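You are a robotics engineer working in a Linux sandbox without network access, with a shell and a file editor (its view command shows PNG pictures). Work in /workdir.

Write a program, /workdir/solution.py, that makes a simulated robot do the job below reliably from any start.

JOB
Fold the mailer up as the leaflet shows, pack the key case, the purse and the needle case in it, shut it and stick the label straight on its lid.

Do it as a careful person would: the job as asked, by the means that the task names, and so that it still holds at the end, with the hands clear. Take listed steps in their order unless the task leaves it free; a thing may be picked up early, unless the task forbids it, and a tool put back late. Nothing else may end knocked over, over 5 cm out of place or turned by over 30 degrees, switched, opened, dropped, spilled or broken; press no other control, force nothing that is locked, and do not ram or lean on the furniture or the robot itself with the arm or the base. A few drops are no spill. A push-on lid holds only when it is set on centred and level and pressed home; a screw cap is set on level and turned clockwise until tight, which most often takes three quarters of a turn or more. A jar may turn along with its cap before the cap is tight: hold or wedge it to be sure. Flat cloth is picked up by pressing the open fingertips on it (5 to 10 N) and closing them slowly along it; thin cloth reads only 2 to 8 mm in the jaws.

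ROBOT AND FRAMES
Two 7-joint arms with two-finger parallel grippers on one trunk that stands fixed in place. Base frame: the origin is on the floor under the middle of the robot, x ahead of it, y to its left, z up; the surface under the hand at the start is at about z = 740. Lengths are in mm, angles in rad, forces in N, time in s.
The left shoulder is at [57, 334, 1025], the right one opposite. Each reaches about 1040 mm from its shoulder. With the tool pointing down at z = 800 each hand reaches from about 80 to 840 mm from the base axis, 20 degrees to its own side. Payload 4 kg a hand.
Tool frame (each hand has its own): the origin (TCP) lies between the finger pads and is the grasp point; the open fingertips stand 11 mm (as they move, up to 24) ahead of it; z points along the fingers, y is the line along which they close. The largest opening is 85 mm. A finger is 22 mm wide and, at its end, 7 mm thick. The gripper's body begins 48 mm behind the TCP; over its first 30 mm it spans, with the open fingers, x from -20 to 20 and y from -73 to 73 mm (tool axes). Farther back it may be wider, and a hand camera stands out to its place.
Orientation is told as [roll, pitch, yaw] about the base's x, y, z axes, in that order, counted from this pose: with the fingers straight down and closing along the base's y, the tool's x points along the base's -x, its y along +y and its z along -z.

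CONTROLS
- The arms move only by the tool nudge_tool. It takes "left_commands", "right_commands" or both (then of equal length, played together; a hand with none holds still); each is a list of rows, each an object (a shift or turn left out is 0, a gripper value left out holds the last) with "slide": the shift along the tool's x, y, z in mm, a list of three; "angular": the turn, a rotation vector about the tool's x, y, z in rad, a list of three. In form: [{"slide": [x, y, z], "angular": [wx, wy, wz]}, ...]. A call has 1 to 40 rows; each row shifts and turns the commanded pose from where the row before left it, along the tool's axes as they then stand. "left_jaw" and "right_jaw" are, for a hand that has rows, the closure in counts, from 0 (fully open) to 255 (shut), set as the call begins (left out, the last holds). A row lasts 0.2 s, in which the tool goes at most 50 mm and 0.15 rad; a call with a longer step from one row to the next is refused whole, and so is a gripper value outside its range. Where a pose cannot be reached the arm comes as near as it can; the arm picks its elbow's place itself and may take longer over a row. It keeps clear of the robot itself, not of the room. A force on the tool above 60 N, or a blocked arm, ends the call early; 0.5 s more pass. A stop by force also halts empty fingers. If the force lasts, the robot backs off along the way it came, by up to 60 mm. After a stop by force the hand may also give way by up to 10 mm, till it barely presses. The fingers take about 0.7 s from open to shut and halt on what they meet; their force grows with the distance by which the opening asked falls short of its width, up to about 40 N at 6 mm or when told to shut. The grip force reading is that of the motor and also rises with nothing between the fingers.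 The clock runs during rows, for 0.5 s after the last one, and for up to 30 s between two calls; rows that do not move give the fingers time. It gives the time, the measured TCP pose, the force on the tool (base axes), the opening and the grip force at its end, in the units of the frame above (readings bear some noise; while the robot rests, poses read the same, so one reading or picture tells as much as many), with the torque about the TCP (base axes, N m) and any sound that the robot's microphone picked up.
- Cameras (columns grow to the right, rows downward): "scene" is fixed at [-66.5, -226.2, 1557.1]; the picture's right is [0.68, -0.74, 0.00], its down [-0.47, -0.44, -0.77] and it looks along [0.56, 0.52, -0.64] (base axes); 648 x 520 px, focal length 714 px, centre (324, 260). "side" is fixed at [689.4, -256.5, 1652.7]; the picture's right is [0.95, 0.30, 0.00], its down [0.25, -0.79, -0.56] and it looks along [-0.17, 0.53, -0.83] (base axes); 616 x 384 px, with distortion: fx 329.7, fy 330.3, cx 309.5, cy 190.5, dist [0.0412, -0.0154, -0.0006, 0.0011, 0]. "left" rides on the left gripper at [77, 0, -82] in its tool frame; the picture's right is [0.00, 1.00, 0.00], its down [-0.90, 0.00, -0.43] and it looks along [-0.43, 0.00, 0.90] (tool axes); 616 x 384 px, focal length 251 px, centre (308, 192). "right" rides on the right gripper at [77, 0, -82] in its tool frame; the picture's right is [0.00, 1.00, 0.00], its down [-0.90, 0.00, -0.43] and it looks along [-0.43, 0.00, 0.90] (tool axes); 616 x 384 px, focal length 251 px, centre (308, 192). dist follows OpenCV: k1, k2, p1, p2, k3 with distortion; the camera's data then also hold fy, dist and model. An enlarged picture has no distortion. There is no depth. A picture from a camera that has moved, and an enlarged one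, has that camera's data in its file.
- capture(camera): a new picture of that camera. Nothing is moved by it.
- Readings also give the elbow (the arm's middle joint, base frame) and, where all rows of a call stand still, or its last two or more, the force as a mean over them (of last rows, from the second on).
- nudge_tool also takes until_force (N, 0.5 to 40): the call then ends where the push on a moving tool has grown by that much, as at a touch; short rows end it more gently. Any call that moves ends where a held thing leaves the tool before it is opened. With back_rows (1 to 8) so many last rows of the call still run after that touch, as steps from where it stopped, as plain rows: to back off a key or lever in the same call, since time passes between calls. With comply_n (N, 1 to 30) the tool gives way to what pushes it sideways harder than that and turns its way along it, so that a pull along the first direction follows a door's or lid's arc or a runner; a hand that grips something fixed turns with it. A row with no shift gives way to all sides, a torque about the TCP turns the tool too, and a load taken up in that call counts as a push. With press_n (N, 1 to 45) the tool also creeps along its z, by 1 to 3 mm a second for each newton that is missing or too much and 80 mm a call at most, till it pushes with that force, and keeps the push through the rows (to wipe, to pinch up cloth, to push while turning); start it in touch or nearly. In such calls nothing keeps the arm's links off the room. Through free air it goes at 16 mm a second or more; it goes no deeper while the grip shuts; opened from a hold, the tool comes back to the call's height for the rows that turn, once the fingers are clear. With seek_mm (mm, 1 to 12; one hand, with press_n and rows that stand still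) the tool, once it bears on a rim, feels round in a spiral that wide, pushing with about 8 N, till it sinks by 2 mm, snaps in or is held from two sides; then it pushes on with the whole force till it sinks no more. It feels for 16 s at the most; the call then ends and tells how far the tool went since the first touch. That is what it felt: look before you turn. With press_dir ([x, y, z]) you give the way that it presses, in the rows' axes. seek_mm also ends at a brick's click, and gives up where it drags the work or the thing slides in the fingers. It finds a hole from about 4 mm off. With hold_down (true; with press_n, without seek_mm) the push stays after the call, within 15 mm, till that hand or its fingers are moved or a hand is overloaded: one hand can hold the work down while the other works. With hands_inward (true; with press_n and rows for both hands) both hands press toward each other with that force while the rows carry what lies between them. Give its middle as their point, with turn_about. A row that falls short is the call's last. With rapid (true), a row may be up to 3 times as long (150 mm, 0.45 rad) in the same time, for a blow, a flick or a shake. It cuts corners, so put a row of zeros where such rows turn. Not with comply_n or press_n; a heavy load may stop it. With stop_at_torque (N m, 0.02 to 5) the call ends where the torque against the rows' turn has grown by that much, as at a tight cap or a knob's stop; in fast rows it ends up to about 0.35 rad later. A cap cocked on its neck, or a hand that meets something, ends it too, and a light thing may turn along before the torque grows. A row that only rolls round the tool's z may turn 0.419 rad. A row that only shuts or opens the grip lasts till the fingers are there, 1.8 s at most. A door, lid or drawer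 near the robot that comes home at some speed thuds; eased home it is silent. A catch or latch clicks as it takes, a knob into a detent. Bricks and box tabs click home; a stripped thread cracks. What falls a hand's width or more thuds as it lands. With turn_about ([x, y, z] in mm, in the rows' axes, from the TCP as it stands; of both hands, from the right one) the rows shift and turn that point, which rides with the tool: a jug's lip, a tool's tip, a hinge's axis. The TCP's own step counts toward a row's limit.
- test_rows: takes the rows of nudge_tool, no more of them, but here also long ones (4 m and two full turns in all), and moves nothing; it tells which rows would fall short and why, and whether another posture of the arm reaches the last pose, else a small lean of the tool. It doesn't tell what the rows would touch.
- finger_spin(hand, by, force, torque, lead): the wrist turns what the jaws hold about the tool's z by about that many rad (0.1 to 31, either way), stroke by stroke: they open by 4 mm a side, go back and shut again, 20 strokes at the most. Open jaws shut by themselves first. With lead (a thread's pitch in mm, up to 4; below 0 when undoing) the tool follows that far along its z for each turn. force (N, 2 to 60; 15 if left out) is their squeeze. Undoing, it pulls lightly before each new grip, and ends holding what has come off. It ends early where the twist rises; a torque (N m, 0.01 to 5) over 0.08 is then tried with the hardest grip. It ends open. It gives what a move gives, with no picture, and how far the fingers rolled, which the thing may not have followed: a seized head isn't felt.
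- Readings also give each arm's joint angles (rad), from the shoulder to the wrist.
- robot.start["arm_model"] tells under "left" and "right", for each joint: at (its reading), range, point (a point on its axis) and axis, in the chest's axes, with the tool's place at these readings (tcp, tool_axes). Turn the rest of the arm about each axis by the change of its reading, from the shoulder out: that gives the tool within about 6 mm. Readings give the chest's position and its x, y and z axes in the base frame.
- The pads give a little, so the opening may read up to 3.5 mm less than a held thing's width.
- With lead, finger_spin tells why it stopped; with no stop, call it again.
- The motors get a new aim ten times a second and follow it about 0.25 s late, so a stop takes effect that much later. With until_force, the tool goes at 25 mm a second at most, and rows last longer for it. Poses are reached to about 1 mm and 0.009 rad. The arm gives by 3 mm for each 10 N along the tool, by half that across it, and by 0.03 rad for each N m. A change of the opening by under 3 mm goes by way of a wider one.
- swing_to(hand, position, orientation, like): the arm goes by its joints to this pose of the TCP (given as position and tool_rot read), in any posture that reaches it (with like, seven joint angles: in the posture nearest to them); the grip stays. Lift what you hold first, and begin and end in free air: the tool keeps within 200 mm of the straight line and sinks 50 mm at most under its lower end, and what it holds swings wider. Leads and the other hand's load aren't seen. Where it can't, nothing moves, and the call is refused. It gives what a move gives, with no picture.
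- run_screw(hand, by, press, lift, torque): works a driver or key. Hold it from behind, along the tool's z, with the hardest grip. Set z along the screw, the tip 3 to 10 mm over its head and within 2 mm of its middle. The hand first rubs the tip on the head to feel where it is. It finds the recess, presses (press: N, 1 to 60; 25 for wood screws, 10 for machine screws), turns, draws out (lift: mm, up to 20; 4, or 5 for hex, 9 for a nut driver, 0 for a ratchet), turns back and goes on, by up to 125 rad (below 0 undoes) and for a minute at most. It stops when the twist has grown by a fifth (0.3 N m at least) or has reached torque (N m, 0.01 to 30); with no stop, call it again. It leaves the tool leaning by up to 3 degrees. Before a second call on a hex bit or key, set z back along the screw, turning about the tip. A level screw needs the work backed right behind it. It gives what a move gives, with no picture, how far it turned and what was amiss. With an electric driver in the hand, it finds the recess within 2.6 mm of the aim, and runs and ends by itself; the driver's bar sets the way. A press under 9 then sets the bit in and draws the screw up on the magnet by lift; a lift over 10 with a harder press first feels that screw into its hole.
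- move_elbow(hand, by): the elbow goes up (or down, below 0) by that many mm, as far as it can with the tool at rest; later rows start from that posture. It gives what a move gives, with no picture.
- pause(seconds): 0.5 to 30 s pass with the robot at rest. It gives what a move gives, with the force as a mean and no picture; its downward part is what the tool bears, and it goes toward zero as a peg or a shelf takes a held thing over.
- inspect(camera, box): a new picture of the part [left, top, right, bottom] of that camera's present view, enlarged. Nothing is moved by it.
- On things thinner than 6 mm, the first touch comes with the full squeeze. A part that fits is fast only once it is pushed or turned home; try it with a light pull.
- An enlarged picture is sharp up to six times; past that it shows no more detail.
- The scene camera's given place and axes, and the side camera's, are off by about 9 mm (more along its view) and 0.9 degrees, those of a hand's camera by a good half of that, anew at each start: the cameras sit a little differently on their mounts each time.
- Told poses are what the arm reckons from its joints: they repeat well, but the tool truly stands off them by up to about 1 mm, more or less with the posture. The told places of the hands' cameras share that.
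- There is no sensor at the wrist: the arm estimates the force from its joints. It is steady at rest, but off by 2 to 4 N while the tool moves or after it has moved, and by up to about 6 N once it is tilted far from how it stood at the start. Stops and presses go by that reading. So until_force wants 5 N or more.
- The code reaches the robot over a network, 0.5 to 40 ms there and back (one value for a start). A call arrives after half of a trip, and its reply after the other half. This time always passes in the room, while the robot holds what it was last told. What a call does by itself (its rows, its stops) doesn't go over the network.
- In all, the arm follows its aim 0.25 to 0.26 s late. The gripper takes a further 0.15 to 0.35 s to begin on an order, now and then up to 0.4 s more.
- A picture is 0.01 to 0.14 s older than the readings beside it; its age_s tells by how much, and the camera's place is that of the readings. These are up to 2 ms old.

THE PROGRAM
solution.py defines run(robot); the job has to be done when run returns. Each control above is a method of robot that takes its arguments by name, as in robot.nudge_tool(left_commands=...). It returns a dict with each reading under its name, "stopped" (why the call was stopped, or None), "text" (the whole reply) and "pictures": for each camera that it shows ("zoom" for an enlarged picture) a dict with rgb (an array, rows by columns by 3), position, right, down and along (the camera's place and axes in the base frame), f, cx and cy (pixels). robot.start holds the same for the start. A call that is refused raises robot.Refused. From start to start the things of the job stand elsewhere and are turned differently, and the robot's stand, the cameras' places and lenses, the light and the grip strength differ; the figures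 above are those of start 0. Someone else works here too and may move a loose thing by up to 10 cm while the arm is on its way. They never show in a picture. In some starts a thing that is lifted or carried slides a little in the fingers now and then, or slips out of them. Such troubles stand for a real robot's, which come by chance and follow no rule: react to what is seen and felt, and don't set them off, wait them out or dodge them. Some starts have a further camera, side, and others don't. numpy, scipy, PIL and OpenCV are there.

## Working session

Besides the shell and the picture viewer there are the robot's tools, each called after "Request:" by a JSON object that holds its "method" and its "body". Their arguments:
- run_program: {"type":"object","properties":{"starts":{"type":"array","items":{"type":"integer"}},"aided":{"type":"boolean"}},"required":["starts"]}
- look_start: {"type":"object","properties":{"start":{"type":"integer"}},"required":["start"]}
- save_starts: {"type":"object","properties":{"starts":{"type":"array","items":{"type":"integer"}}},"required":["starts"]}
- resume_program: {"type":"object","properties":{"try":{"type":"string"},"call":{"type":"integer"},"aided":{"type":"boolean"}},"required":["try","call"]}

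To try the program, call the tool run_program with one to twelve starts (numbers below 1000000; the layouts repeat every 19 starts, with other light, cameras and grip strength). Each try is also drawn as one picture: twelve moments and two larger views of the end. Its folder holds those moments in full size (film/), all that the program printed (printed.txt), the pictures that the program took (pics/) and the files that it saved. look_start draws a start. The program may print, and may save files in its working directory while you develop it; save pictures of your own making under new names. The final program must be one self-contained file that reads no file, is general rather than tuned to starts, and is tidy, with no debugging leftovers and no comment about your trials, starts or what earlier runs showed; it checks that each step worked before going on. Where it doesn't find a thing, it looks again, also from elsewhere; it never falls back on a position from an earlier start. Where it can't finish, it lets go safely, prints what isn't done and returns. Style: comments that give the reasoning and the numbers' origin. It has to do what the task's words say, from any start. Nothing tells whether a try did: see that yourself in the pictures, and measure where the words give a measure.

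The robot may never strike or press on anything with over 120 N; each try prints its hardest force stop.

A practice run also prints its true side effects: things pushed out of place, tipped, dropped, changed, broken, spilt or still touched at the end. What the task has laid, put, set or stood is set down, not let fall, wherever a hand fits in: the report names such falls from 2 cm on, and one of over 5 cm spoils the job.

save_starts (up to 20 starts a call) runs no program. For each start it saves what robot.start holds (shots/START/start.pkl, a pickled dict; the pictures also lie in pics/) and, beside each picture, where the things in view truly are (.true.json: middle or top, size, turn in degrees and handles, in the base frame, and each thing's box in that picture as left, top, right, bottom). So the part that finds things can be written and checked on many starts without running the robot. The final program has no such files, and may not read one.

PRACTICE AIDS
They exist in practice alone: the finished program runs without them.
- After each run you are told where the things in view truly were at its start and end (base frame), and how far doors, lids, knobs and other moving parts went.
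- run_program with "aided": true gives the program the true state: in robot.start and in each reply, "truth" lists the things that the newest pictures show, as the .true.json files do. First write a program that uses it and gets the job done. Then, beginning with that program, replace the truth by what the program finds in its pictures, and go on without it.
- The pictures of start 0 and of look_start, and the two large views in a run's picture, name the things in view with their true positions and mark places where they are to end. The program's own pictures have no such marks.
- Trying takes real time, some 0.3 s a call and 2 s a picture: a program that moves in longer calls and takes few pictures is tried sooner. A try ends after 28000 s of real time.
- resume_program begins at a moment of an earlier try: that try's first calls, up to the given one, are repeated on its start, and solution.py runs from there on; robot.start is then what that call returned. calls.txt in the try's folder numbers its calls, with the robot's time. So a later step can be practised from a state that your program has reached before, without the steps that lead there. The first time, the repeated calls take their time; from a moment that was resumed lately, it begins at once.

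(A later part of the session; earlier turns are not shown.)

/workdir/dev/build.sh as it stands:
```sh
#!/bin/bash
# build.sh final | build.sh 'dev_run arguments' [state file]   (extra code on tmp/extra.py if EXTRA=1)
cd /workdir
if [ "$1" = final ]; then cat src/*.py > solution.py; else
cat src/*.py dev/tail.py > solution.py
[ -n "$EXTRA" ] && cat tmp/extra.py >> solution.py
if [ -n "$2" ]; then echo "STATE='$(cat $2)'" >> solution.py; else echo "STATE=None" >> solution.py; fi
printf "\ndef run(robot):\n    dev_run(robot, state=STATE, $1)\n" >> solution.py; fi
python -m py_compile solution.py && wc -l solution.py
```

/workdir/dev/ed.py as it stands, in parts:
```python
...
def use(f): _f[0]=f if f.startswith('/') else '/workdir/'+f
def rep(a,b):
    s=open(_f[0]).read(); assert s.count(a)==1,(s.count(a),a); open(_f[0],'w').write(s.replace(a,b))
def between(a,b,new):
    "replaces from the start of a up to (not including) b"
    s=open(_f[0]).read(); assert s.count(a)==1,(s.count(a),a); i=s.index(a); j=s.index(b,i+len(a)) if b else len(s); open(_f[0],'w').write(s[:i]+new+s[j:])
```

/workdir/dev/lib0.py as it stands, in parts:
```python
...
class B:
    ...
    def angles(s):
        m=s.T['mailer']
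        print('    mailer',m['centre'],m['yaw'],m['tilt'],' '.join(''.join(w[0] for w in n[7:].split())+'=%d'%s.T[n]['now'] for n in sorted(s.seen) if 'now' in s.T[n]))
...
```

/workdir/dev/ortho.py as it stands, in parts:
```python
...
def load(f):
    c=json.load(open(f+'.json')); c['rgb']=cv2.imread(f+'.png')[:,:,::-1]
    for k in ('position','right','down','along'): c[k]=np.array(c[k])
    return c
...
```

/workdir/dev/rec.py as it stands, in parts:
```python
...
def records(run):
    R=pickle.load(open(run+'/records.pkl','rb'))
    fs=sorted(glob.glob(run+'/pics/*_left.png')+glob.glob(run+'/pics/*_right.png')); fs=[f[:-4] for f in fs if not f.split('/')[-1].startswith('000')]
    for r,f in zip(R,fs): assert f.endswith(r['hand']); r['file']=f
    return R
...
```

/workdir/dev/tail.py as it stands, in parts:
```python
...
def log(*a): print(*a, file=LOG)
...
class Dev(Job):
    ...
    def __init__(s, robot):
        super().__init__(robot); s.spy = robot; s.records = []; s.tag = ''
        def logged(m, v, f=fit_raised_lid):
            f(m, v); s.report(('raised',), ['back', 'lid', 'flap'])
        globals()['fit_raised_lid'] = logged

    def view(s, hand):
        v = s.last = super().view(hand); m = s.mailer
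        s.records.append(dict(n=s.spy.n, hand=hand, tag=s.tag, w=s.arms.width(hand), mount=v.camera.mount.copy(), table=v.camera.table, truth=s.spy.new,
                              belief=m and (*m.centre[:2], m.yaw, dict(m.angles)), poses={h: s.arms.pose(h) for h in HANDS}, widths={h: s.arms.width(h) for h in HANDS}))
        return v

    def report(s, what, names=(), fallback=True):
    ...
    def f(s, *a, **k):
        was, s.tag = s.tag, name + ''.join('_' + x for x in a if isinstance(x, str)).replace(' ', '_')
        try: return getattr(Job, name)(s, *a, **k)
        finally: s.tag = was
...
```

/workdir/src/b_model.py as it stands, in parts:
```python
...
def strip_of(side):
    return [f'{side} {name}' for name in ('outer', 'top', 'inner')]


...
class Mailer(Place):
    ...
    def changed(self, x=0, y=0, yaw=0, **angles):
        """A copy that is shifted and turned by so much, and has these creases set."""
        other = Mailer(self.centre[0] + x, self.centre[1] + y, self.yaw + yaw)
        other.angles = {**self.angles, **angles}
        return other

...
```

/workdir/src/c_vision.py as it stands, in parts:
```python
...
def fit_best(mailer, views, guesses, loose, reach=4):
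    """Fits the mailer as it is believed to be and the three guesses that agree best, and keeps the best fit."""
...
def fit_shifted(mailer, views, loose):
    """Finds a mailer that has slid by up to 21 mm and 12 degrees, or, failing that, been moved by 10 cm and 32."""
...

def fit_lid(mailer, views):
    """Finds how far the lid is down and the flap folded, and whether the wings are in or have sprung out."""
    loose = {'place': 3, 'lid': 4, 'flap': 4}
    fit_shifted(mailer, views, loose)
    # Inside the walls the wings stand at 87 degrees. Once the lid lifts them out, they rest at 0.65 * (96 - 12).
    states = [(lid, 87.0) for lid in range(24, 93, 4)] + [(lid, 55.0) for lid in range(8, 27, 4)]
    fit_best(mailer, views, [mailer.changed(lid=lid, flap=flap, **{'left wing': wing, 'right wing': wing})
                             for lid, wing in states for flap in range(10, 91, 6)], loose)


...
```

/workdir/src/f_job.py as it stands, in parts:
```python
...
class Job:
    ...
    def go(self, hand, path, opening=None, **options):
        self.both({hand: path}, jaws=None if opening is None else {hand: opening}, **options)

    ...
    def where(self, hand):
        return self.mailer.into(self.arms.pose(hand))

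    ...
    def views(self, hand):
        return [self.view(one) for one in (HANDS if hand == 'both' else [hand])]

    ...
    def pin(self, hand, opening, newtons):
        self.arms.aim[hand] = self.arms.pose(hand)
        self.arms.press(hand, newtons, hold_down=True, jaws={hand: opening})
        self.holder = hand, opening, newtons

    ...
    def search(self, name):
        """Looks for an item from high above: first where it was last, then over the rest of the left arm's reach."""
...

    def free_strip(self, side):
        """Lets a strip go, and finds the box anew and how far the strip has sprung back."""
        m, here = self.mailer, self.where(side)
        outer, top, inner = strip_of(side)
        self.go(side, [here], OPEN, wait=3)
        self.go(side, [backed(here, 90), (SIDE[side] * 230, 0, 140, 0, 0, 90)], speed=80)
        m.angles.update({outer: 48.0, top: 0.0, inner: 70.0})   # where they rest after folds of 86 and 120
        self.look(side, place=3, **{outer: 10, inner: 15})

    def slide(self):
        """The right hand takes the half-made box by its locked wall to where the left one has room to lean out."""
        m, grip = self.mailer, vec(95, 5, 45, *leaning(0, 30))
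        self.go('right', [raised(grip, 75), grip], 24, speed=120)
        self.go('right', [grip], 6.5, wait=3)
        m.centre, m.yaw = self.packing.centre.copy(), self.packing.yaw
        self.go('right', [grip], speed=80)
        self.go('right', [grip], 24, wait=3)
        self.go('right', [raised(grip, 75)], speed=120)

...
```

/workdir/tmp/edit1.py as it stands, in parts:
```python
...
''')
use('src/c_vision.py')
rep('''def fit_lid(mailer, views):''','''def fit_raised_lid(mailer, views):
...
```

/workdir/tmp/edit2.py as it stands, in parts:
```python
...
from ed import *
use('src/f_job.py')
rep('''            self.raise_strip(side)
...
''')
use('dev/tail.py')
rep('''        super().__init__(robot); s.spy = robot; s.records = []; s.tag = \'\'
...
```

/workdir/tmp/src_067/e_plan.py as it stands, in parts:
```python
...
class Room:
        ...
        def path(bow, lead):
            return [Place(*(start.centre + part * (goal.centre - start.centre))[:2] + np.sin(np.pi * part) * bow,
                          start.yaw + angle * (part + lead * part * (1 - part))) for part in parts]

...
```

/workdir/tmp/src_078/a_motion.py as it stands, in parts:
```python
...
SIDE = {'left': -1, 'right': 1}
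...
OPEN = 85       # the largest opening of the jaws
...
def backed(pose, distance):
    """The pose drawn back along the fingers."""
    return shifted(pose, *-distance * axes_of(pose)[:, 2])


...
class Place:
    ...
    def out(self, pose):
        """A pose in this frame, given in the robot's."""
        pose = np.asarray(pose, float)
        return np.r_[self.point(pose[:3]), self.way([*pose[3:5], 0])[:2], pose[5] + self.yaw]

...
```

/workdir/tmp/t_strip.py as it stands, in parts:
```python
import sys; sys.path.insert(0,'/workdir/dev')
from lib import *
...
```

```bash
cd /workdir && cat > tmp/edit3.py <<'EOF'
import sys; sys.path.insert(0,'/workdir/dev')
from ed import *
use('src/f_job.py')
between('    def free_strip(self, side):','    def slide(self):','''    def free_strip(self, side):
        """Lets a strip go. It hides the box from the hand on its side, so the holding hand's camera helps."""
        here = self.where(side)
        self.go(side, [here], OPEN, wait=3)
        self.go(side, [backed(here, 90), (SIDE[side] * 230, 0, 140, 0, 0, 90)], speed=80)
        fit_strip(self.mailer, self.views('both'), side)
        self.pin(*self.holder)

''')
use('src/c_vision.py')
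rep('''def fit_lid(mailer, views):''','''def fit_strip(mailer, views, side):
    """Finds a box that may have slid, and how far a strip that was let go has sprung back."""
    def shape(fold, curl):
        top = 0.7 * max(0, curl - 70)   # the inner crease is the weaker one, and takes the first 70 degrees alone
        return dict(zip(strip_of(side), (fold, top, curl - top)))
    loose = {'place': 3, **dict.fromkeys(strip_of(side), 8)}
    mailer.angles.update(shape(50, 85))   # where it rests after a whole roll
    fit_shifted(mailer, views, loose)
    guesses = [mailer.changed(**shape(fold, curl)) for fold in range(6, 91, 6) for curl in range(20, 181, 10)]
    fit_best(mailer, views, guesses, loose)


def fit_lid(mailer, views):''')
use('dev/tail.py')
rep('''        globals()['fit_raised_lid'] = logged
''','''        globals()['fit_raised_lid'] = logged
        def logged2(m, v, side, f=fit_strip):
            f(m, v, side); T = {}
            for r in s.records[-2:]: T.update(r['truth'])
            s.spy.new = T; s.report(('strip',), strip_of(side))
        globals()['fit_strip'] = logged2
''')
EOF
python tmp/edit3.py
cat > tmp/scan_lab.py <<'EOF'
import pickle,glob,re
for R in sorted(glob.glob('runs/07[0126]_start*')+glob.glob('runs/068_start*')):
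    try: T=pickle.load(open(R+'/trace.pkl','rb')); L=open(R+'/log.txt').read()
    except Exception as e: continue
    m=re.search(r'== label_lid #(\d+)',L); w=re.search(r'== wings #(\d+)',L); sh=re.search(r'== shut #(\d+)',L); b=re.search(r'== back_wall #(\d+)',L); e=re.search(r'== ears #(\d+)',L)
    def seq(a,b,h):
        jaw=None; out=[]
        for n,name,r,k in T:
            jaw=k.get(h+'_jaw',jaw)
            if a<n<=b and jaw==255: out.append(r[h+'_grip_width'])
        return out
    s=R[5:].ljust(13)
    if b and e: s+=' flap max %.0f'%max(seq(int(b[1]),int(e[1]),'left')[3:] or [0])
    if w and sh: s+=' wings L %s R %s'%tuple(' '.join('%.0f'%x for x in seq(int(w[1]),int(sh[1]),h)) for h in ('left','right'))
    if m: s+=' | label '+' '.join('%.0f'%x for x in seq(int(m[1]),9999,'right'))[:70]
    print(s)
EOF
python tmp/scan_lab.py
```

```text
068_start26   flap max 3 wings L 3 3 3 3 R 0 0 0 0 0 0 3 3 3 3
068_start38   flap max 3 wings L 3 3 3 3 R 0 0 0 0 0 0 3 3 3 3
068_start40   flap max 3 wings L 3 3 3 3 R 0 0 0 0 0 0 3 3 3 3
068_start41   flap max 3 wings L 3 3 3 3 R 0 0 0 0 0 0 3 3 3 3
068_start43  
068_start48   flap max 3
068_start52   flap max 3 wings L 3 3 3 3 R 0 0 0 0 0 0 3 3 3 3 | label 0 0 0 0 0 0 0 0 0 0 0
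068_start55   flap max 3 wings L 3 3 3 3 R 0 0 0 0 0 0 3 3 3 3
070_start57   flap max 3 wings L 3 3 3 3 R 0 0 0 0 0 0 0 0 0 0 0 0 3 3 3 3 | label 0 0 0 0 0 0 0 0 0 0 0 0 0 0 0 0
070_start62   flap max 3 wings L 3 3 3 3 R 0 0 0 0 0 0 0 0 0 0 0 0 3 3 3 3
070_start63   flap max 3 wings L 3 3 3 3 R 0 0 0 0 0 0 0 0 0 0 0 3 3 3 3 | label 0 0 0 0 0 0
070_start64   flap max 4 wings L 3 3 3 3 R 0 0 0 0 0 0 0 0 0 0 0 0 3 3 3 3 | label 0 0 0 0 0 0 0 0 0 0 0 0 0 0 0 0
070_start65   flap max 3 wings L 3 3 3 3 R 0 0 0 0 0 0 0 0 0 0 0 0 3 3 3 3 | label 0 0 0 0 0 0 0 0 0 0 0 0 0 0 0 0 0
070_start66   flap max 3 wings L 3 3 3 3 R 0 0 0 0 0 0 0 0 0 0 0 0 3 3 3 3 | label 0 0 0 0 0 0 0 0 0 0 0 0 0 0
070_start67   flap max 3 wings L 3 3 3 3 R 0 0 0 0 0 0 0 0 0 0 0 0 0 3 3 3 3 | label 0 1 0 0 0 0
070_start70   flap max 3 wings L 3 3 3 3 R 0 0 0 0 0 0 0 0 0 0 0 0 0 3 3 3 3
070_start71   flap max 3 wings L 3 3 3 3 R 0 0 0 0 0 0 0 0 0 0 0 0 0 3 3 3 3 | label 0 0 0 0 0 0 0 0 0 0 0 0 0 0 0 0
070_start72  
070_start73   flap max 3
070_start74   flap max 3 wings L 3 3 3 3 R 0 0 0 0 0 0 0 0 0 0 0 0 0 3 3 3 3
071_start62   flap max 3 wings L 3 3 3 3 R 0 0 0 0 0 0 0 0 0 0 0 0 3 3 3 3 | label 0 0 0 0 0 0 0 0 0 0 0 0 0 0 0
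071_start63   flap max 3 wings L 3 3 3 3 R 0 0 0 0 0 0 0 0 0 0 0 0 3 3 3 3 | label 0 0 0 0 0 0 0 0 0 0 0 0 0 0 0 0
071_start66   flap max 3
071_start67   flap max 3 wings L 3 3 3 3 R 0 0 0 0 0 0 0 0 0 0 0 0 0 3 3 3 3 | label 0 0 0 0 1 1 1 1 4 0 0 0 0 0 0 0
071_start70   flap max 3 wings L 3 3 3 3 R 0 0 0 0 0 0 0 0 0 0 0 0 0 3 3 3 3 | label 0 1 0 0 0 0 0 0 0 0 0 0 0 0 0 0
071_start72   flap max 3 wings L 3 3 3 3 R 0 0 0 0 0 0 0 0 0 0 0 0 0 3 3 3 3 | label 0 0 0 0 0 0 0 0 0 0 0 0 0 0 0 0
071_start73   flap max 3 wings L 3 3 3 3 R 0 0 0 0 0 0 0 0 0 0 0 0 0 0 0 0 0 0 3 3 3 3 | label 0 0 0 0 0 0 0 0 0 0 0 0 0 0 0 0
071_start74   flap max 3 wings L 3 3 3 3 R 0 0 0 0 0 0 0 0 0 0 0 0 0 3 3 3 3 | label 0 0 0 0 0 0 0 0 0 0 0 0 0 0 0 0
071_start78   flap max 3 wings L 3 3 3 3 R 0 0 0 0 0 0 0 0 0 0 0 3 3 3 3
071_start80   flap max 3 wings L 3 3 3 3 R 0 0 0 0 0 0 0 0 0 0 0 0 0 3 3 3 3 | label 0 1 0 0 0 0 0 0 0 0 0 0 0 0
071_start84   flap max 3 wings L 3 3 3 3 R 0 0 0 0 0 0 0 0 0 0 0 0 0 3 3 3 3
071_start87   flap max 3 wings L 3 3 3 3 R 0 0 0 0 0 0 0 0 0 0 0 0 3 3 3 3 | label 0 0 0 0 0 0 0 0 0 0 0 0 0 0 0 0
072_start24  
072_start29  
072_start42  
072_start62  
072_start63  
072_start67  
072_start70  
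072_start80  
076_start88   flap max 3 wings L 3 3 3 3 R 0 0 0 0 0 0 0 0 0 0 0 0 0 3 3 3 3 | label 0 0 0 0 0 0 0 0 0 0 0 0 0 0 0 0 0
076_start89   flap max 3 wings L 3 3 3 3 R 0 0 0 0 0 0 0 0 0 0 0 0 0 3 3 3 3 | label 0 0 0 0 0 0 0 0 0 0 0 0 0 0 0 0 0
076_start90   flap max 3 wings L 3 3 3 3 R 0 0 0 0 0 0 0 0 0 0 0 0 0 3 3 3 3 | label 0 0 0 0 0 0 0 0 0 0 0 0 0 0 0 0 0 0
076_start91   flap max 3 wings L 3 3 3 3 R 0 0 0 0 0 0 0 0 0 0 0 0 0 3 3 3 3 | label 0 0 0 0 0 0 0 0 0 0 0 0 0 0 0 0 0
076_start92   flap max 3 wings L 3 3 3 3 R 0 0 0 0 0 0 0 0 0 0 0 0 0 3 3 3 3 | label 0 0 0 0 0 0 0 0 0 0 0 0 0 0 0 0 0
076_start93   flap max 3 wings L 3 3 3 3 R 0 0 0 0 0 0 0 0 0 0 0 0 3 3 3 3 | label 0 0 0 0 0 0 0 0 0 0 0 0 0 0 0 0 0
076_start94   flap max 3 wings L 3 3 3 3 R 0 0 0 0 0 0 0 0 0 0 0 0 0 3 3 3 3 | label 0 0 0 0 0 0 0 0 0 0 0 0 0 0 0 0 0
076_start95   flap max 3 wings L 3 3 3 3 R 0 0 0 0 0 0 0 0 0 0 0 0 3 3 3 3 | label 0 0 0 0 0 0 0 0 0 0 0 0 0 0 0 0 0 0
076_start96   flap max 3 wings L 3 3 3 3 R 0 0 0 0 0 0 0 0 0 0 0 0 0 3 3 3 3 | label 0 0 0 0 0 0 0 0 0 0 0 0 0 0 0 0 0
076_start97   flap max 3 wings L 3 3 3 3 R 0 0 0 0 0 0 0 0 0 0 0 0 3 3 3 3 | label 0 0 0 0 0 0 0 0 0 0 0 0 0 0 0 0 0
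076_start98   flap max 3 wings L 3 3 3 3 R 0 0 0 0 0 0 0 0 0 0 0 0 3 3 3 3 | label 0 0 0 0 0 0 0 0 0 0 0 0 0 0 0 0 0 0 0
076_start99   flap max 3 wings L 3 3 3 3 R 0 0 0 0 0 0 0 0 0 0 0 0 0 3 3 3 3 | label 0 0 0 0 0 0 0 0 0 0 0 0 0 0 0 0 0
```

```bash
cd /workdir && dev/build.sh final && awk 'length>120' solution.py | head; python -m pyflakes solution.py 2>/dev/null | head; sed -n 1,40p dev/sweep.py; diff <(cat tmp/src_078/*.py) solution.py | head -330
```

```text
2262 solution.py
"Runs the folding steps on the kinematic robot with nominal angles; records hand sweeps and reach."
import sys,glob,io,contextlib,pickle; sys.path[:0]=['/workdir/dev']
exec(''.join(open(f).read() for f in sorted(glob.glob('/workdir/src/*.py'))))
import kin
np.set_printoptions(precision=1,suppress=True,linewidth=200)
class Rob(kin.Fake):
    def __init__(s,ik=True):
        super().__init__(12); s.log=[]; s.bad=[]; s.tag=''; s.ik=ik; s.places=[]
    def reply(s):
        r=super().reply(); r["text"]=""; r["heard"]="click, click"
        for h in s.H: r[h+'_grip_width']=max(s.w[h],2.7)
        return r
    def nudge_tool(s,**k):
        hs=[h for h in s.H if h+'_commands' in k]
        for h in hs:
            if h+'_jaw' in k: s.w[h]=max(0,85.3-.336*k[h+'_jaw'])
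        for i in range(len(k[hs[0]+'_commands'])):
            for h in hs:
                r=k[h+'_commands'][i]; p,R=s.cmd[h]; sl=np.array(r.get('slide',[0,0,0.])); an=np.array(r.get('angular',[0,0,0.]),float)
                assert np.linalg.norm(sl)<=50 and (np.linalg.norm(an)<=.15 or np.linalg.norm(an[:2])<1e-4 and abs(an[2])<.419),(s.tag,sl,an)
                if not(sl.any() or an.any()): continue
                p=p+R@sl; R=R@kin.rv(an); s.cmd[h]=p,R
                if s.ik:
                    a=s.arm[h]; a.q,e,g=a.ik(p,R)
                    if e>1.5 or g>.015: s.bad.append((s.tag,h,e,g,[j+1 for j in range(7) if min(a.q[j]-a.lim[j,0],a.lim[j,1]-a.q[j])<1e-3],p))
            s.log.append((s.tag,{h:(*s.cmd[h],s.w[h]) for h in s.H})); s.t+=.2; s.places.append((*s.job.mailer.centre[:2],s.job.mailer.yaw))
        s.t+=.5; return s.reply()
    def move_elbow(s,hand,by): return s.reply()
    def swing_to(s,hand,position,orientation,like):
        R=Rotation.from_euler('xyz',orientation).as_matrix()@kin.R0; s.cmd[hand]=np.array(position),R; a=s.arm[hand]; a.q=a.ik(np.array(position),R,np.array(like))[0]; return s.reply()
import os; POP=float(os.environ.get('POP',0)); agreement=lambda *a:np.ones(3)
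NOM={'front':(14,87),'flap':(14,67),'back':(60,82),'lid':(36,90)}
class Dry(Job):
    def view(s,h): return None
    def look(s,*a,**k): pass
    def held_label(s,e): return e
    def look_at_lid(s):
        s.go('left',[LID_VIEW],85); s.k=getattr(s,'k',0)+1
        if s.k==2 and POP: s.mailer.angles.update({'lid':POP,'left wing':55})
    def measure(s,hand,name,low,high,**k):
464a465
> FLAP_LENGTH = FLAP_EDGE - FLAP_CREASE
467a469,472
> def strip_of(side):
>     return [f'{side} {name}' for name in ('outer', 'top', 'inner')]
> 
> 
806a812,829
> def fit_raised_lid(mailer, views):
>     """Finds how far the back wall has come up and how far the flap is bent."""
>     guesses = [mailer.changed(back=back, lid=1, flap=flap) for back in range(0, 70, 4) for flap in range(10, 71, 12)]
>     fit_best(mailer, views, guesses, {'place': 2, 'back': 4, 'lid': 3, 'flap': 6})
> 
> 
> def fit_strip(mailer, views, side):
>     """Finds a box that may have slid, and how far a strip that was let go has sprung back."""
>     def shape(fold, curl):
>         top = 0.7 * max(0, curl - 70)   # the inner crease is the weaker one, and takes the first 70 degrees alone
>         return dict(zip(strip_of(side), (fold, top, curl - top)))
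>     loose = {'place': 3, **dict.fromkeys(strip_of(side), 8)}
>     mailer.angles.update(shape(50, 85))   # where it rests after a whole roll
>     fit_shifted(mailer, views, loose)
>     guesses = [mailer.changed(**shape(fold, curl)) for fold in range(6, 91, 6) for curl in range(20, 181, 10)]
>     fit_best(mailer, views, guesses, loose)
> 
> 
1275a1299,1301
> FLAP_VIEW = (-70, 110, 280, -20, 0, 180)         # and from here while the lid is only half up
> PINCHED = 38                                     # the fingertips hold the flap so far from its crease
> STRIP_UP = 20                                    # a finger passes under a strip that is raised so far
1666a1693,1707
>     def pinch_flap(self, slope):
>         """The left hand hooks the flap upright from that slope and pinches it; gives whether it has it."""
>         (_, v, z), _ = on_panel(self.mailer.angles, 'flap', 0, FLAP_CREASE)
> 
>         def hooked(slope, lead):
>             """The rear finger of the open hand behind the flap, 14 mm below its edge and so far ahead of it."""
>             edge = v + FLAP_LENGTH * cosd(slope) + CARD / 2 * sind(slope)
>             return vec(0, edge - lead - OPEN / 2, z + max(6, FLAP_LENGTH * sind(slope) - 14) - 11, 0, 0, 180)
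>         slope = min(slope, 62)   # from there on it stands between the fingers as it is
>         behind = hooked(slope, -8)
>         self.go('left', [raised(behind, 30), behind, hooked(slope, 4)], speed=50, loaded=True)
>         self.go('left', [hooked(step, 4) for step in np.arange(slope, 66, 5)], speed=25, loaded=True)
>         self.go('left', [(0, v, z + PINCHED, 0, 0, 180)], 0, speed=45, wait=4, loaded=True)
>         return self.arms.width('left') > IN_FINGERS
> 
1668,1669c1709,1710
<         """While the right hand pins the lid, the left one prises the flap up, hooks it upright and pinches it."""
<         arms, length, hold = self.arms, 62, (0, -5, 90)   # leaning, to reach so far
---
>         """While the right hand pins the lid, the left one prises the flap up and takes it."""
>         hold = (0, -5, 90)   # leaning, to reach so far
1672,1677c1713
<             self.prise('left', 'flap', (0, FLAP_EDGE), (0, -1), length, hold)
< 
<         def hooked(fold, lead):
<             """The rear finger of the open hand behind the flap, 14 mm below its edge and so far ahead of it."""
<             v = FLAP_CREASE + length * cosd(fold) + CARD / 2 * sind(fold) - lead - OPEN / 2
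<             return vec(0, v, max(6, length * sind(fold) - 14) - 11, 0, 0, 180)
---
>             self.prise('left', 'flap', (0, FLAP_EDGE), (0, -1), FLAP_LENGTH, hold)
1686,1690c1722,1723
<             arms.set_elbow('left')
<             self.go('left', [raised(hooked(12, -8), 30), hooked(12, -8), hooked(12, 4)], speed=50, loaded=True)
<             self.go('left', [hooked(fold, 4) for fold in range(12, 66, 5)], speed=25, loaded=True)
<             self.go('left', [(0, 250, 38, 0, 0, 180)], 0, speed=45, wait=4, loaded=True)
<             if arms.width('left') > IN_FINGERS:
---
>             self.arms.set_elbow('left')
>             if self.pinch_flap(12):
1698c1731
<     def raise_lid(self):
---
>     def pull_lid(self):
1701,1705c1734,1735
<             taut = 189   # from the back wall's crease to the flap's, and 1 mm of pull; the pinch is 38 above that
<             return vec(0, END_CREASE + taut * cosd(fold), 38 + taut * sind(fold), 0, -max(0, fold - 90) / 2, 180)
<         self.catch_flap()
<         self.park('right', 270)
<         self.hold('right', (50, -20, 7, 45, -12, 270))
---
>             taut = FLAP_CREASE - END_CREASE + 0.8
>             return vec(0, END_CREASE + taut * cosd(fold), PINCHED + taut * sind(fold), 0, -max(0, fold - 90) / 2, 180)
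1707c1737,1738
<         self.go('left', [pull(fold) for fold in (*range(0, 101, 10), 108, 116)], speed=80, loaded=True)
---
>         folds = [fold for fold in (*range(0, 101, 10), 108, 116) if fold >= self.mailer.angles['back']]
>         self.go('left', [*map(pull, folds)], speed=80, loaded=True)
1711c1742,1768
<         self.go('left', [raised(pull(72), 40), (30, 255, 245, 0, -12, 90)])
---
>         self.go('left', [raised(pull(72), 40)])
> 
>     def retake_flap(self):
>         """Takes the flap of the half raised lid from above, where it was seen; gives whether the hand has it."""
>         angles = self.mailer.angles
>         (_, v, z), _ = on_panel(angles, 'flap', 0, FLAP_CREASE)
>         above = (0, v, z + 110, 0, 0, 180)
>         self.go('left', [above])
>         if self.pinch_flap(angles['back'] + angles['lid'] + angles['flap']):
>             return True
>         self.go('left', [above], OPEN)
>         return False
> 
>     def raise_lid(self):
>         """The pull also straightens the flap. One that slid in the fingers stays bent, in the hands' way later on."""
>         m = self.mailer
>         self.catch_flap()
>         self.park('right', 270)
>         self.hold('right', (50, -20, 7, 45, -12, 270))
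>         for attempt in attempts('the back wall did not come up', 4):
>             if attempt == 0 or self.retake_flap():
>                 self.pull_lid()
>             self.go('left', [FLAP_VIEW])
>             fit_raised_lid(m, self.views('left'))
>             if m.angles['back'] > 40 and m.angles['flap'] < 25:   # a good pull leaves 55 and 10
>                 break
>         self.go('left', [(30, 255, 245, 0, -12, 90)])
1713,1715d1769
<         self.mailer.angles.update(lid=2, flap=10)
<         if self.measure('left', 'back', 0, 90, place=2, lid=3, flap=5) < 40:
<             raise Failed('the back wall did not come up')
1795c1849
<         """Prises a strip's end up, hooks under it to crease the outer wall, and rolls the inner wall into its slots."""
---
>         """Creases a strip, rolls it in and locks it. A strip that gets out of hand is let go and rolled anew."""
1797c1851
<         outer, top, inner = (f'{side} {name}' for name in ('outer', 'top', 'inner'))
---
>         outer, top, inner = strip_of(side)
1800a1855,1867
>         self.arms.clicks = 0
>         for _ in attempts(f'the {side} wall did not lock', 4):
>             if m.angles[outer] <= STRIP_UP:
>                 self.raise_strip(side)
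>             if self.roll(side) and self.lock(side):
>                 break
>             self.free_strip(side)
>         m.angles.update({outer: 90.0, top: 93.0, inner: 87.0, f'{side} front ear': 90.0, f'{side} back ear': 90.0})
> 
>     def raise_strip(self, side):
>         """Prises a strip's end up and hooks under it to crease the outer wall."""
>         m, s = self.mailer, SIDE[side]
>         outer, _, inner = strip_of(side)
1812,1817c1879,1880
<             if self.measure(side, outer, 0, 80, **{inner: 10}) > 20:   # high enough for a finger to pass under
<                 break
<         self.arms.clicks = 0
<         self.roll(side)
<         self.lock(side)
<         m.angles.update({outer: 90.0, top: 93.0, inner: 87.0, f'{side} front ear': 90.0, f'{side} back ear': 90.0})
---
>             if self.measure(side, outer, 0, 80, **{inner: 10}) > STRIP_UP:
>                 return
1820,1821c1883,1891
<         """Raises the strip again with the inner finger and curls the inner wall over the ears, between the fingers."""
<         s, wide = SIDE[side], 55
---
>         """Raises the strip with the inner finger and curls the inner wall over the ears, between the fingers.
> 
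>         Gives whether the jaws have shut on the doubled wall.
>         """
>         arms, s, wide = self.arms, SIDE[side], 55
>         outer, top, inner = (self.mailer.angles[name] for name in strip_of(side))
>         # The finger bears 32 mm beyond the top; on a strip that is bent already, that is farther round and in.
>         bent = np.clip(top + inner, 35, 110)
>         upright = np.interp(bent, (35, 110), (105, 75)), np.interp(bent, (35, 110), (88, 108))
1825,1827c1895,1897
<         self.go(side, [under(155, min(self.mailer.angles[f'{side} outer'] - 6, 27), 45), under(110, 33)], wide)
<         self.go(side, [under(105, angle) for angle in (45, 60, 75, 88)], speed=70, loaded=True)
<         self.go(side, [roll_pose(s, curl, wide) for curl in (*range(45, 116, 10), 123, 130)],
---
>         self.go(side, [under(155, min(outer - 6, 27), 45), under(110, 33)], wide)
>         self.go(side, [under(*step) for step in np.linspace((105, 45), upright, 4)], speed=70, loaded=True)
>         self.go(side, [roll_pose(s, curl, wide) for curl in (*range(45, 116, 10), 123, 130) if curl > bent],
1829a1900,1901
>             if arms.width(side) > wide + 7:   # the 68 mm inner wall may lie edge to edge in them, and would buckle
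>                 break
1830a1903
>         return arms.width(side) < 35
1835a1909
>         Gives whether both tabs have clicked home.
1838c1912
<         for _ in attempts(f'the {side} wall did not lock', 4):
---
>         for _ in range(3):
1844c1918
<             if arms.clicks >= 2:   # one for each tab
---
>             if arms.clicks >= 2:
1848a1923,1931
>         return arms.clicks >= 2
> 
>     def free_strip(self, side):
>         """Lets a strip go. It hides the box from the hand on its side, so the holding hand's camera helps."""
>         here = self.where(side)
>         self.go(side, [here], OPEN, wait=3)
>         self.go(side, [backed(here, 90), (SIDE[side] * 230, 0, 140, 0, 0, 90)], speed=80)
>         fit_strip(self.mailer, self.views('both'), side)
>         self.pin(*self.holder)
```

```bash
cd /workdir && cp -r src tmp/src_086
```

```text
(no output)
```

Request:
{"method": "run_program", "body": {"starts": [112,113,114,115,116,117,118,119,120,121,122,123]}}

```text
start 112: the program ran to its end; ended at 979 s after 532 calls; force stops 0; side effects: none; picture: runs/086_start112/film.png
truly, at the start (base frame, mm): mailer middle [446.0, 377.0, 741.0], turned -64.0 degrees; key case middle [597.0, 661.0, 748.0], turned 165.0 degrees; mailer inside top [450.0, 378.0, 743.0], turned -64.0 degrees; purse middle [318.0, 679.0, 749.0], turned -95.0 degrees; needle case middle [421.0, 746.0, 748.0], turned 82.0 degrees; label middle [606.0, 61.0, 815.0], turned -65.0 degrees; mailer left back ear middle [477.0, 528.0, 741.0], turned to 0.0 degrees (shut 90.0, open 0.0); mailer left wall top middle [371.0, 530.0, 741.0], turned to 0.0 degrees (shut 90.0, open 0.0); mailer left outer wall middle [388.0, 496.0, 741.0], turned to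 0.0 degrees (shut 90.0, open 0.0); mailer left lid wing middle [568.0, 562.0, 741.0], turned to 0.0 degrees (shut 90.0, open 0.0); mailer left inner wall middle [354.0, 563.0, 741.0], turned to 0.0 degrees (shut 90.0, open 0.0); leather gusset middle [543.0, -103.0, 805.0], turned -90.0 degrees; pocket wall middle [484.0, -155.0, 805.0], turned -90.0 degrees; mailer right front ear middle [415.0, 225.0, 741.0], turned to -0.0 degrees (shut 90.0, open 0.0); mailer back wall middle [533.0, 419.0, 741.0], turned to -0.0 degrees (shut 90.0, open 0.0); top frame middle [365.0, -155.0, 761.0], turned -90.0 degrees
truly, at the end (base frame, mm): mailer middle [607.0, 298.0, 741.0], turned -93.0 degrees; key case middle [607.0, 294.0, 751.0], turned 178.0 degrees; mailer inside top [611.0, 297.0, 743.0], turned -93.0 degrees; purse middle [608.0, 295.0, 769.0], turned -3.0 degrees; needle case middle [608.0, 295.0, 786.0], turned -3.0 degrees; label middle [609.0, 275.0, 810.0], turned -93.0 degrees; mailer right wall top middle [602.0, 203.0, 810.0], turned to 92.7 degrees (shut 90.0, open 0.0); mailer right front ear middle [565.0, 205.0, 777.0], turned to 89.5 degrees (shut 90.0, open 0.0); mailer left wall top middle [612.0, 393.0, 810.0], turned to 90.5 degrees (shut 90.0, open 0.0); mailer right lid wing middle [603.0, 210.0, 782.0], turned to 88.2 degrees (shut 90.0, open 0.0); mailer right outer wall middle [601.0, 199.0, 776.0], turned to 89.6 degrees (shut 90.0, open 0.0); mailer right inner wall middle [602.0, 206.0, 776.0], turned to 87.6 degrees (shut 90.0, open 0.0); mailer left front ear middle [575.0, 395.0, 777.0], turned to 89.5 degrees (shut 90.0, open 0.0); mailer left lid wing middle [613.0, 385.0, 782.0], turned to 88.8 degrees (shut 90.0, open 0.0);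 mailer front wall middle [542.0, 301.0, 776.0], turned to 85.2 degrees (shut 90.0, open 0.0); mailer left outer wall middle [612.0, 396.0, 776.0], turned to 89.6 degrees (shut 90.0, open 0.0)
truly, parts that move: mailer left back ear turns from 90 (shut) to 0 (open) degrees: 0 at the start, -21.1 to 148.3 on the way, 89.6 at the end; mailer left wall top turns from 90 (shut) to 0 (open) degrees: 0 at the start, -0.5 to 92.5 on the way, 90.5 at the end; mailer left outer wall turns from 90 (shut) to 0 (open) degrees: 0 at the start, 0 to 90.5 on the way, 89.6 at the end; mailer left lid wing turns from 90 (shut) to 0 (open) degrees: 0 at the start, 0 to 96.3 on the way, 88.8 at the end; mailer left inner wall turns from 90 (shut) to 0 (open) degrees: 0 at the start, 0 to 136 on the way, 89.3 at the end; mailer right front ear turns from 90 (shut) to 0 (open) degrees: -0 at the start, -18.1 to 148.5 on the way, 89.5 at the end; mailer back wall turns from 90 (shut) to 0 (open) degrees: -0 at the start, -0.1 to 145.4 on the way, 90.8 at the end; mailer lid turns from 90 (shut) to 0 (open) degrees: -0 at the start, -0.1 to 91.4 on the way, 91.4 at the end
The mailer is folded, packed, shut and labelled.

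start 113: the program ran to its end; ended at 1021 s after 553 calls; force stops 0; side effects: none; picture: runs/086_start113/film.png
truly, at the start (base frame, mm): mailer middle [487.0, 353.0, 741.0], turned -93.0 degrees; key case middle [362.0, 752.0, 748.0], turned -42.0 degrees; mailer inside top [491.0, 353.0, 743.0], turned -93.0 degrees; purse middle [603.0, 557.0, 749.0], turned 39.0 degrees; needle case middle [481.0, 749.0, 748.0], turned -126.0 degrees; label middle [641.0, 30.0, 815.0], turned -69.0 degrees; mailer left inner wall middle [497.0, 561.0, 741.0], turned to 0.0 degrees (shut 90.0, open 0.0); mailer left wall top middle [495.0, 524.0, 741.0], turned to 0.0 degrees (shut 90.0, open 0.0); mailer left outer wall middle [493.0, 486.0, 741.0], turned to 0.0 degrees (shut 90.0, open 0.0); mailer left front ear middle [398.0, 480.0, 741.0], turned to -0.0 degrees (shut 90.0, open 0.0); mailer left back ear middle [587.0, 471.0, 741.0], turned to 0.0 degrees (shut 90.0, open 0.0); mailer front wall middle [391.0, 358.0, 741.0], turned to 0.0 degrees (shut 90.0, open 0.0); mailer right inner wall middle [476.0, 146.0, 741.0], turned to 0.0 degrees (shut 90.0, open 0.0); mailer left lid wing middle [683.0, 457.0, 741.0], turned to 0.0 degrees (shut 90.0, open 0.0); mailer right wall top middle [478.0, 183.0, 741.0], turned to 0.0 degrees (shut 90.0, open 0.0); mailer back wall middle [583.0, 349.0, 741.0], turned to -0.0 degrees (shut 90.0, open 0.0)
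truly, at the end (base frame, mm): mailer middle [602.0, 244.0, 741.0], turned -92.0 degrees; key case middle [603.0, 243.0, 751.0], turned 178.0 degrees; mailer inside top [606.0, 244.0, 743.0], turned -92.0 degrees; purse middle [605.0, 243.0, 769.0], turned -2.0 degrees; needle case middle [607.0, 244.0, 786.0], turned 176.0 degrees; label middle [601.0, 222.0, 810.0], turned -92.0 degrees; mailer right wall top middle [599.0, 149.0, 810.0], turned to 92.7 degrees (shut 90.0, open 0.0); mailer right front ear middle [562.0, 151.0, 777.0], turned to 89.5 degrees (shut 90.0, open 0.0); mailer left wall top middle [606.0, 339.0, 810.0], turned to 90.4 degrees (shut 90.0, open 0.0); mailer right lid wing middle [600.0, 157.0, 782.0], turned to 88.2 degrees (shut 90.0, open 0.0); mailer right outer wall middle [599.0, 146.0, 776.0], turned to 89.6 degrees (shut 90.0, open 0.0); mailer right inner wall middle [599.0, 153.0, 776.0], turned to 87.6 degrees (shut 90.0, open 0.0); mailer front wall middle [538.0, 247.0, 776.0], turned to 85.1 degrees (shut 90.0, open 0.0); mailer tuck flap middle [543.0, 247.0, 775.0], turned to 88.1 degrees (shut 90.0, open 0.0); mailer lid middle [603.0, 244.0, 808.0], turned to 91.4 degrees (shut 90.0, open 0.0); mailer left front ear middle [569.0, 341.0, 777.0], turned to 89.5 degrees (shut 90.0, open 0.0)
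truly, parts that move: mailer left inner wall turns from 90 (shut) to 0 (open) degrees: 0 at the start, 0 to 136.9 on the way, 90 at the end; mailer left wall top turns from 90 (shut) to 0 (open) degrees: 0 at the start, -0.4 to 92.3 on the way, 90.4 at the end; mailer left outer wall turns from 90 (shut) to 0 (open) degrees: 0 at the start, 0 to 90.5 on the way, 89.6 at the end; mailer left front ear turns from 90 (shut) to 0 (open) degrees: -0 at the start, -18.6 to 149.1 on the way, 89.5 at the end; mailer left back ear turns from 90 (shut) to 0 (open) degrees: 0 at the start, -19.5 to 147.8 on the way, 89.6 at the end; mailer front wall turns from 90 (shut) to 0 (open) degrees: 0 at the start, 0 to 143.2 on the way, 85.1 at the end; mailer right inner wall turns from 90 (shut) to 0 (open) degrees: 0 at the start, 0 to 136.5 on the way, 87.6 at the end; mailer left lid wing turns from 90 (shut) to 0 (open) degrees: 0 at the start, -0.5 to 94.5 on the way, 88.1 at the end
The mailer is folded, packed, shut and labelled.

start 114: the program ran to its end; ended at 1004 s after 553 calls; force stops 0; side effects: none; picture: runs/086_start114/film.png
truly, at the start (base frame, mm): mailer middle [414.0, 255.0, 741.0], turned -94.0 degrees; key case middle [347.0, 651.0, 748.0], turned -139.0 degrees; mailer inside top [418.0, 254.0, 743.0], turned -94.0 degrees; purse middle [629.0, 473.0, 749.0], turned 101.0 degrees; needle case middle [630.0, 591.0, 748.0], turned -43.0 degrees; label middle [679.0, -31.0, 815.0], turned -53.0 degrees; mailer right inner wall middle [401.0, 47.0, 741.0], turned to 0.0 degrees (shut 90.0, open 0.0); mailer right wall top middle [403.0, 84.0, 741.0], turned to 0.0 degrees (shut 90.0, open 0.0); mailer right outer wall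 middle [405.0, 122.0, 741.0], turned to 0.0 degrees (shut 90.0, open 0.0); mailer right front ear middle [312.0, 138.0, 741.0], turned to -0.0 degrees (shut 90.0, open 0.0); mailer right back ear middle [501.0, 126.0, 741.0], turned to 0.0 degrees (shut 90.0, open 0.0); mailer front wall middle [318.0, 261.0, 741.0], turned to 0.0 degrees (shut 90.0, open 0.0); mailer right lid wing middle [597.0, 130.0, 741.0], turned to 0.0 degrees (shut 90.0, open 0.0); mailer left inner wall middle [427.0, 462.0, 741.0], turned to 0.0 degrees (shut 90.0, open 0.0); leather gusset middle [543.0, -203.0, 805.0], turned -90.0 degrees; mailer back wall middle [510.0, 249.0, 741.0], turned to -0.0 degrees (shut 90.0, open 0.0)
truly, at the end (base frame, mm): mailer middle [602.0, 236.0, 741.0], turned -92.0 degrees; key case middle [596.0, 238.0, 751.0], turned 178.0 degrees; purse middle [600.0, 236.0, 769.0], turned -5.0 degrees; needle case middle [606.0, 236.0, 786.0], turned -7.0 degrees; label middle [603.0, 216.0, 810.0], turned -92.0 degrees; mailer right wall top middle [599.0, 141.0, 810.0], turned to 93.2 degrees (shut 90.0, open 0.0); mailer right front ear middle [562.0, 143.0, 777.0], turned to 89.5 degrees (shut 90.0, open 0.0); mailer left wall top middle [606.0, 332.0, 810.0], turned to 90.7 degrees (shut 90.0, open 0.0); mailer right lid wing middle [600.0, 149.0, 782.0], turned to 88.2 degrees (shut 90.0, open 0.0); mailer right outer wall middle [599.0, 138.0, 776.0], turned to 89.6 degrees (shut 90.0, open 0.0); mailer right inner wall middle [599.0, 145.0, 776.0], turned to 87.1 degrees (shut 90.0, open 0.0); mailer front wall middle [538.0, 239.0, 776.0], turned to 85.6 degrees (shut 90.0, open 0.0); mailer tuck flap middle [544.0, 239.0, 775.0], turned to 88.3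 degrees (shut 90.0, open 0.0); mailer lid middle [603.0, 236.0, 808.0], turned to 91.2 degrees (shut 90.0, open 0.0); mailer left front ear middle [570.0, 333.0, 777.0], turned to 89.5 degrees (shut 90.0, open 0.0); mailer left lid wing middle [607.0, 324.0, 782.0], turned to 88.2 degrees (shut 90.0, open 0.0)
truly, parts that move: mailer right inner wall turns from 90 (shut) to 0 (open) degrees: 0 at the start, 0 to 138.2 on the way, 87.1 at the end; mailer right wall top turns from 90 (shut) to 0 (open) degrees: 0 at the start, -0.5 to 94.1 on the way, 93.2 at the end; mailer right outer wall turns from 90 (shut) to 0 (open) degrees: 0 at the start, -0.2 to 90.5 on the way, 89.6 at the end; mailer right front ear turns from 90 (shut) to 0 (open) degrees: -0 at the start, -19 to 148.3 on the way, 89.5 at the end; mailer right back ear turns from 90 (shut) to 0 (open) degrees: 0 at the start, -20.9 to 152.1 on the way, 89.6 at the end; mailer front wall turns from 90 (shut) to 0 (open) degrees: 0 at the start, 0 to 143.4 on the way, 85.6 at the end; mailer right lid wing turns from 90 (shut) to 0 (open) degrees: 0 at the start, -0.3 to 96.6 on the way, 88.2 at the end; mailer left inner wall turns from 90 (shut) to 0 (open) degrees: 0 at the start, 0 to 139.7 on the way, 89.6 at the end
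The mailer is folded, packed, shut and labelled.

start 115: the program ran to its end; ended at 1054 s after 577 calls; force stops 0; side effects: none; picture: runs/086_start115/film.png
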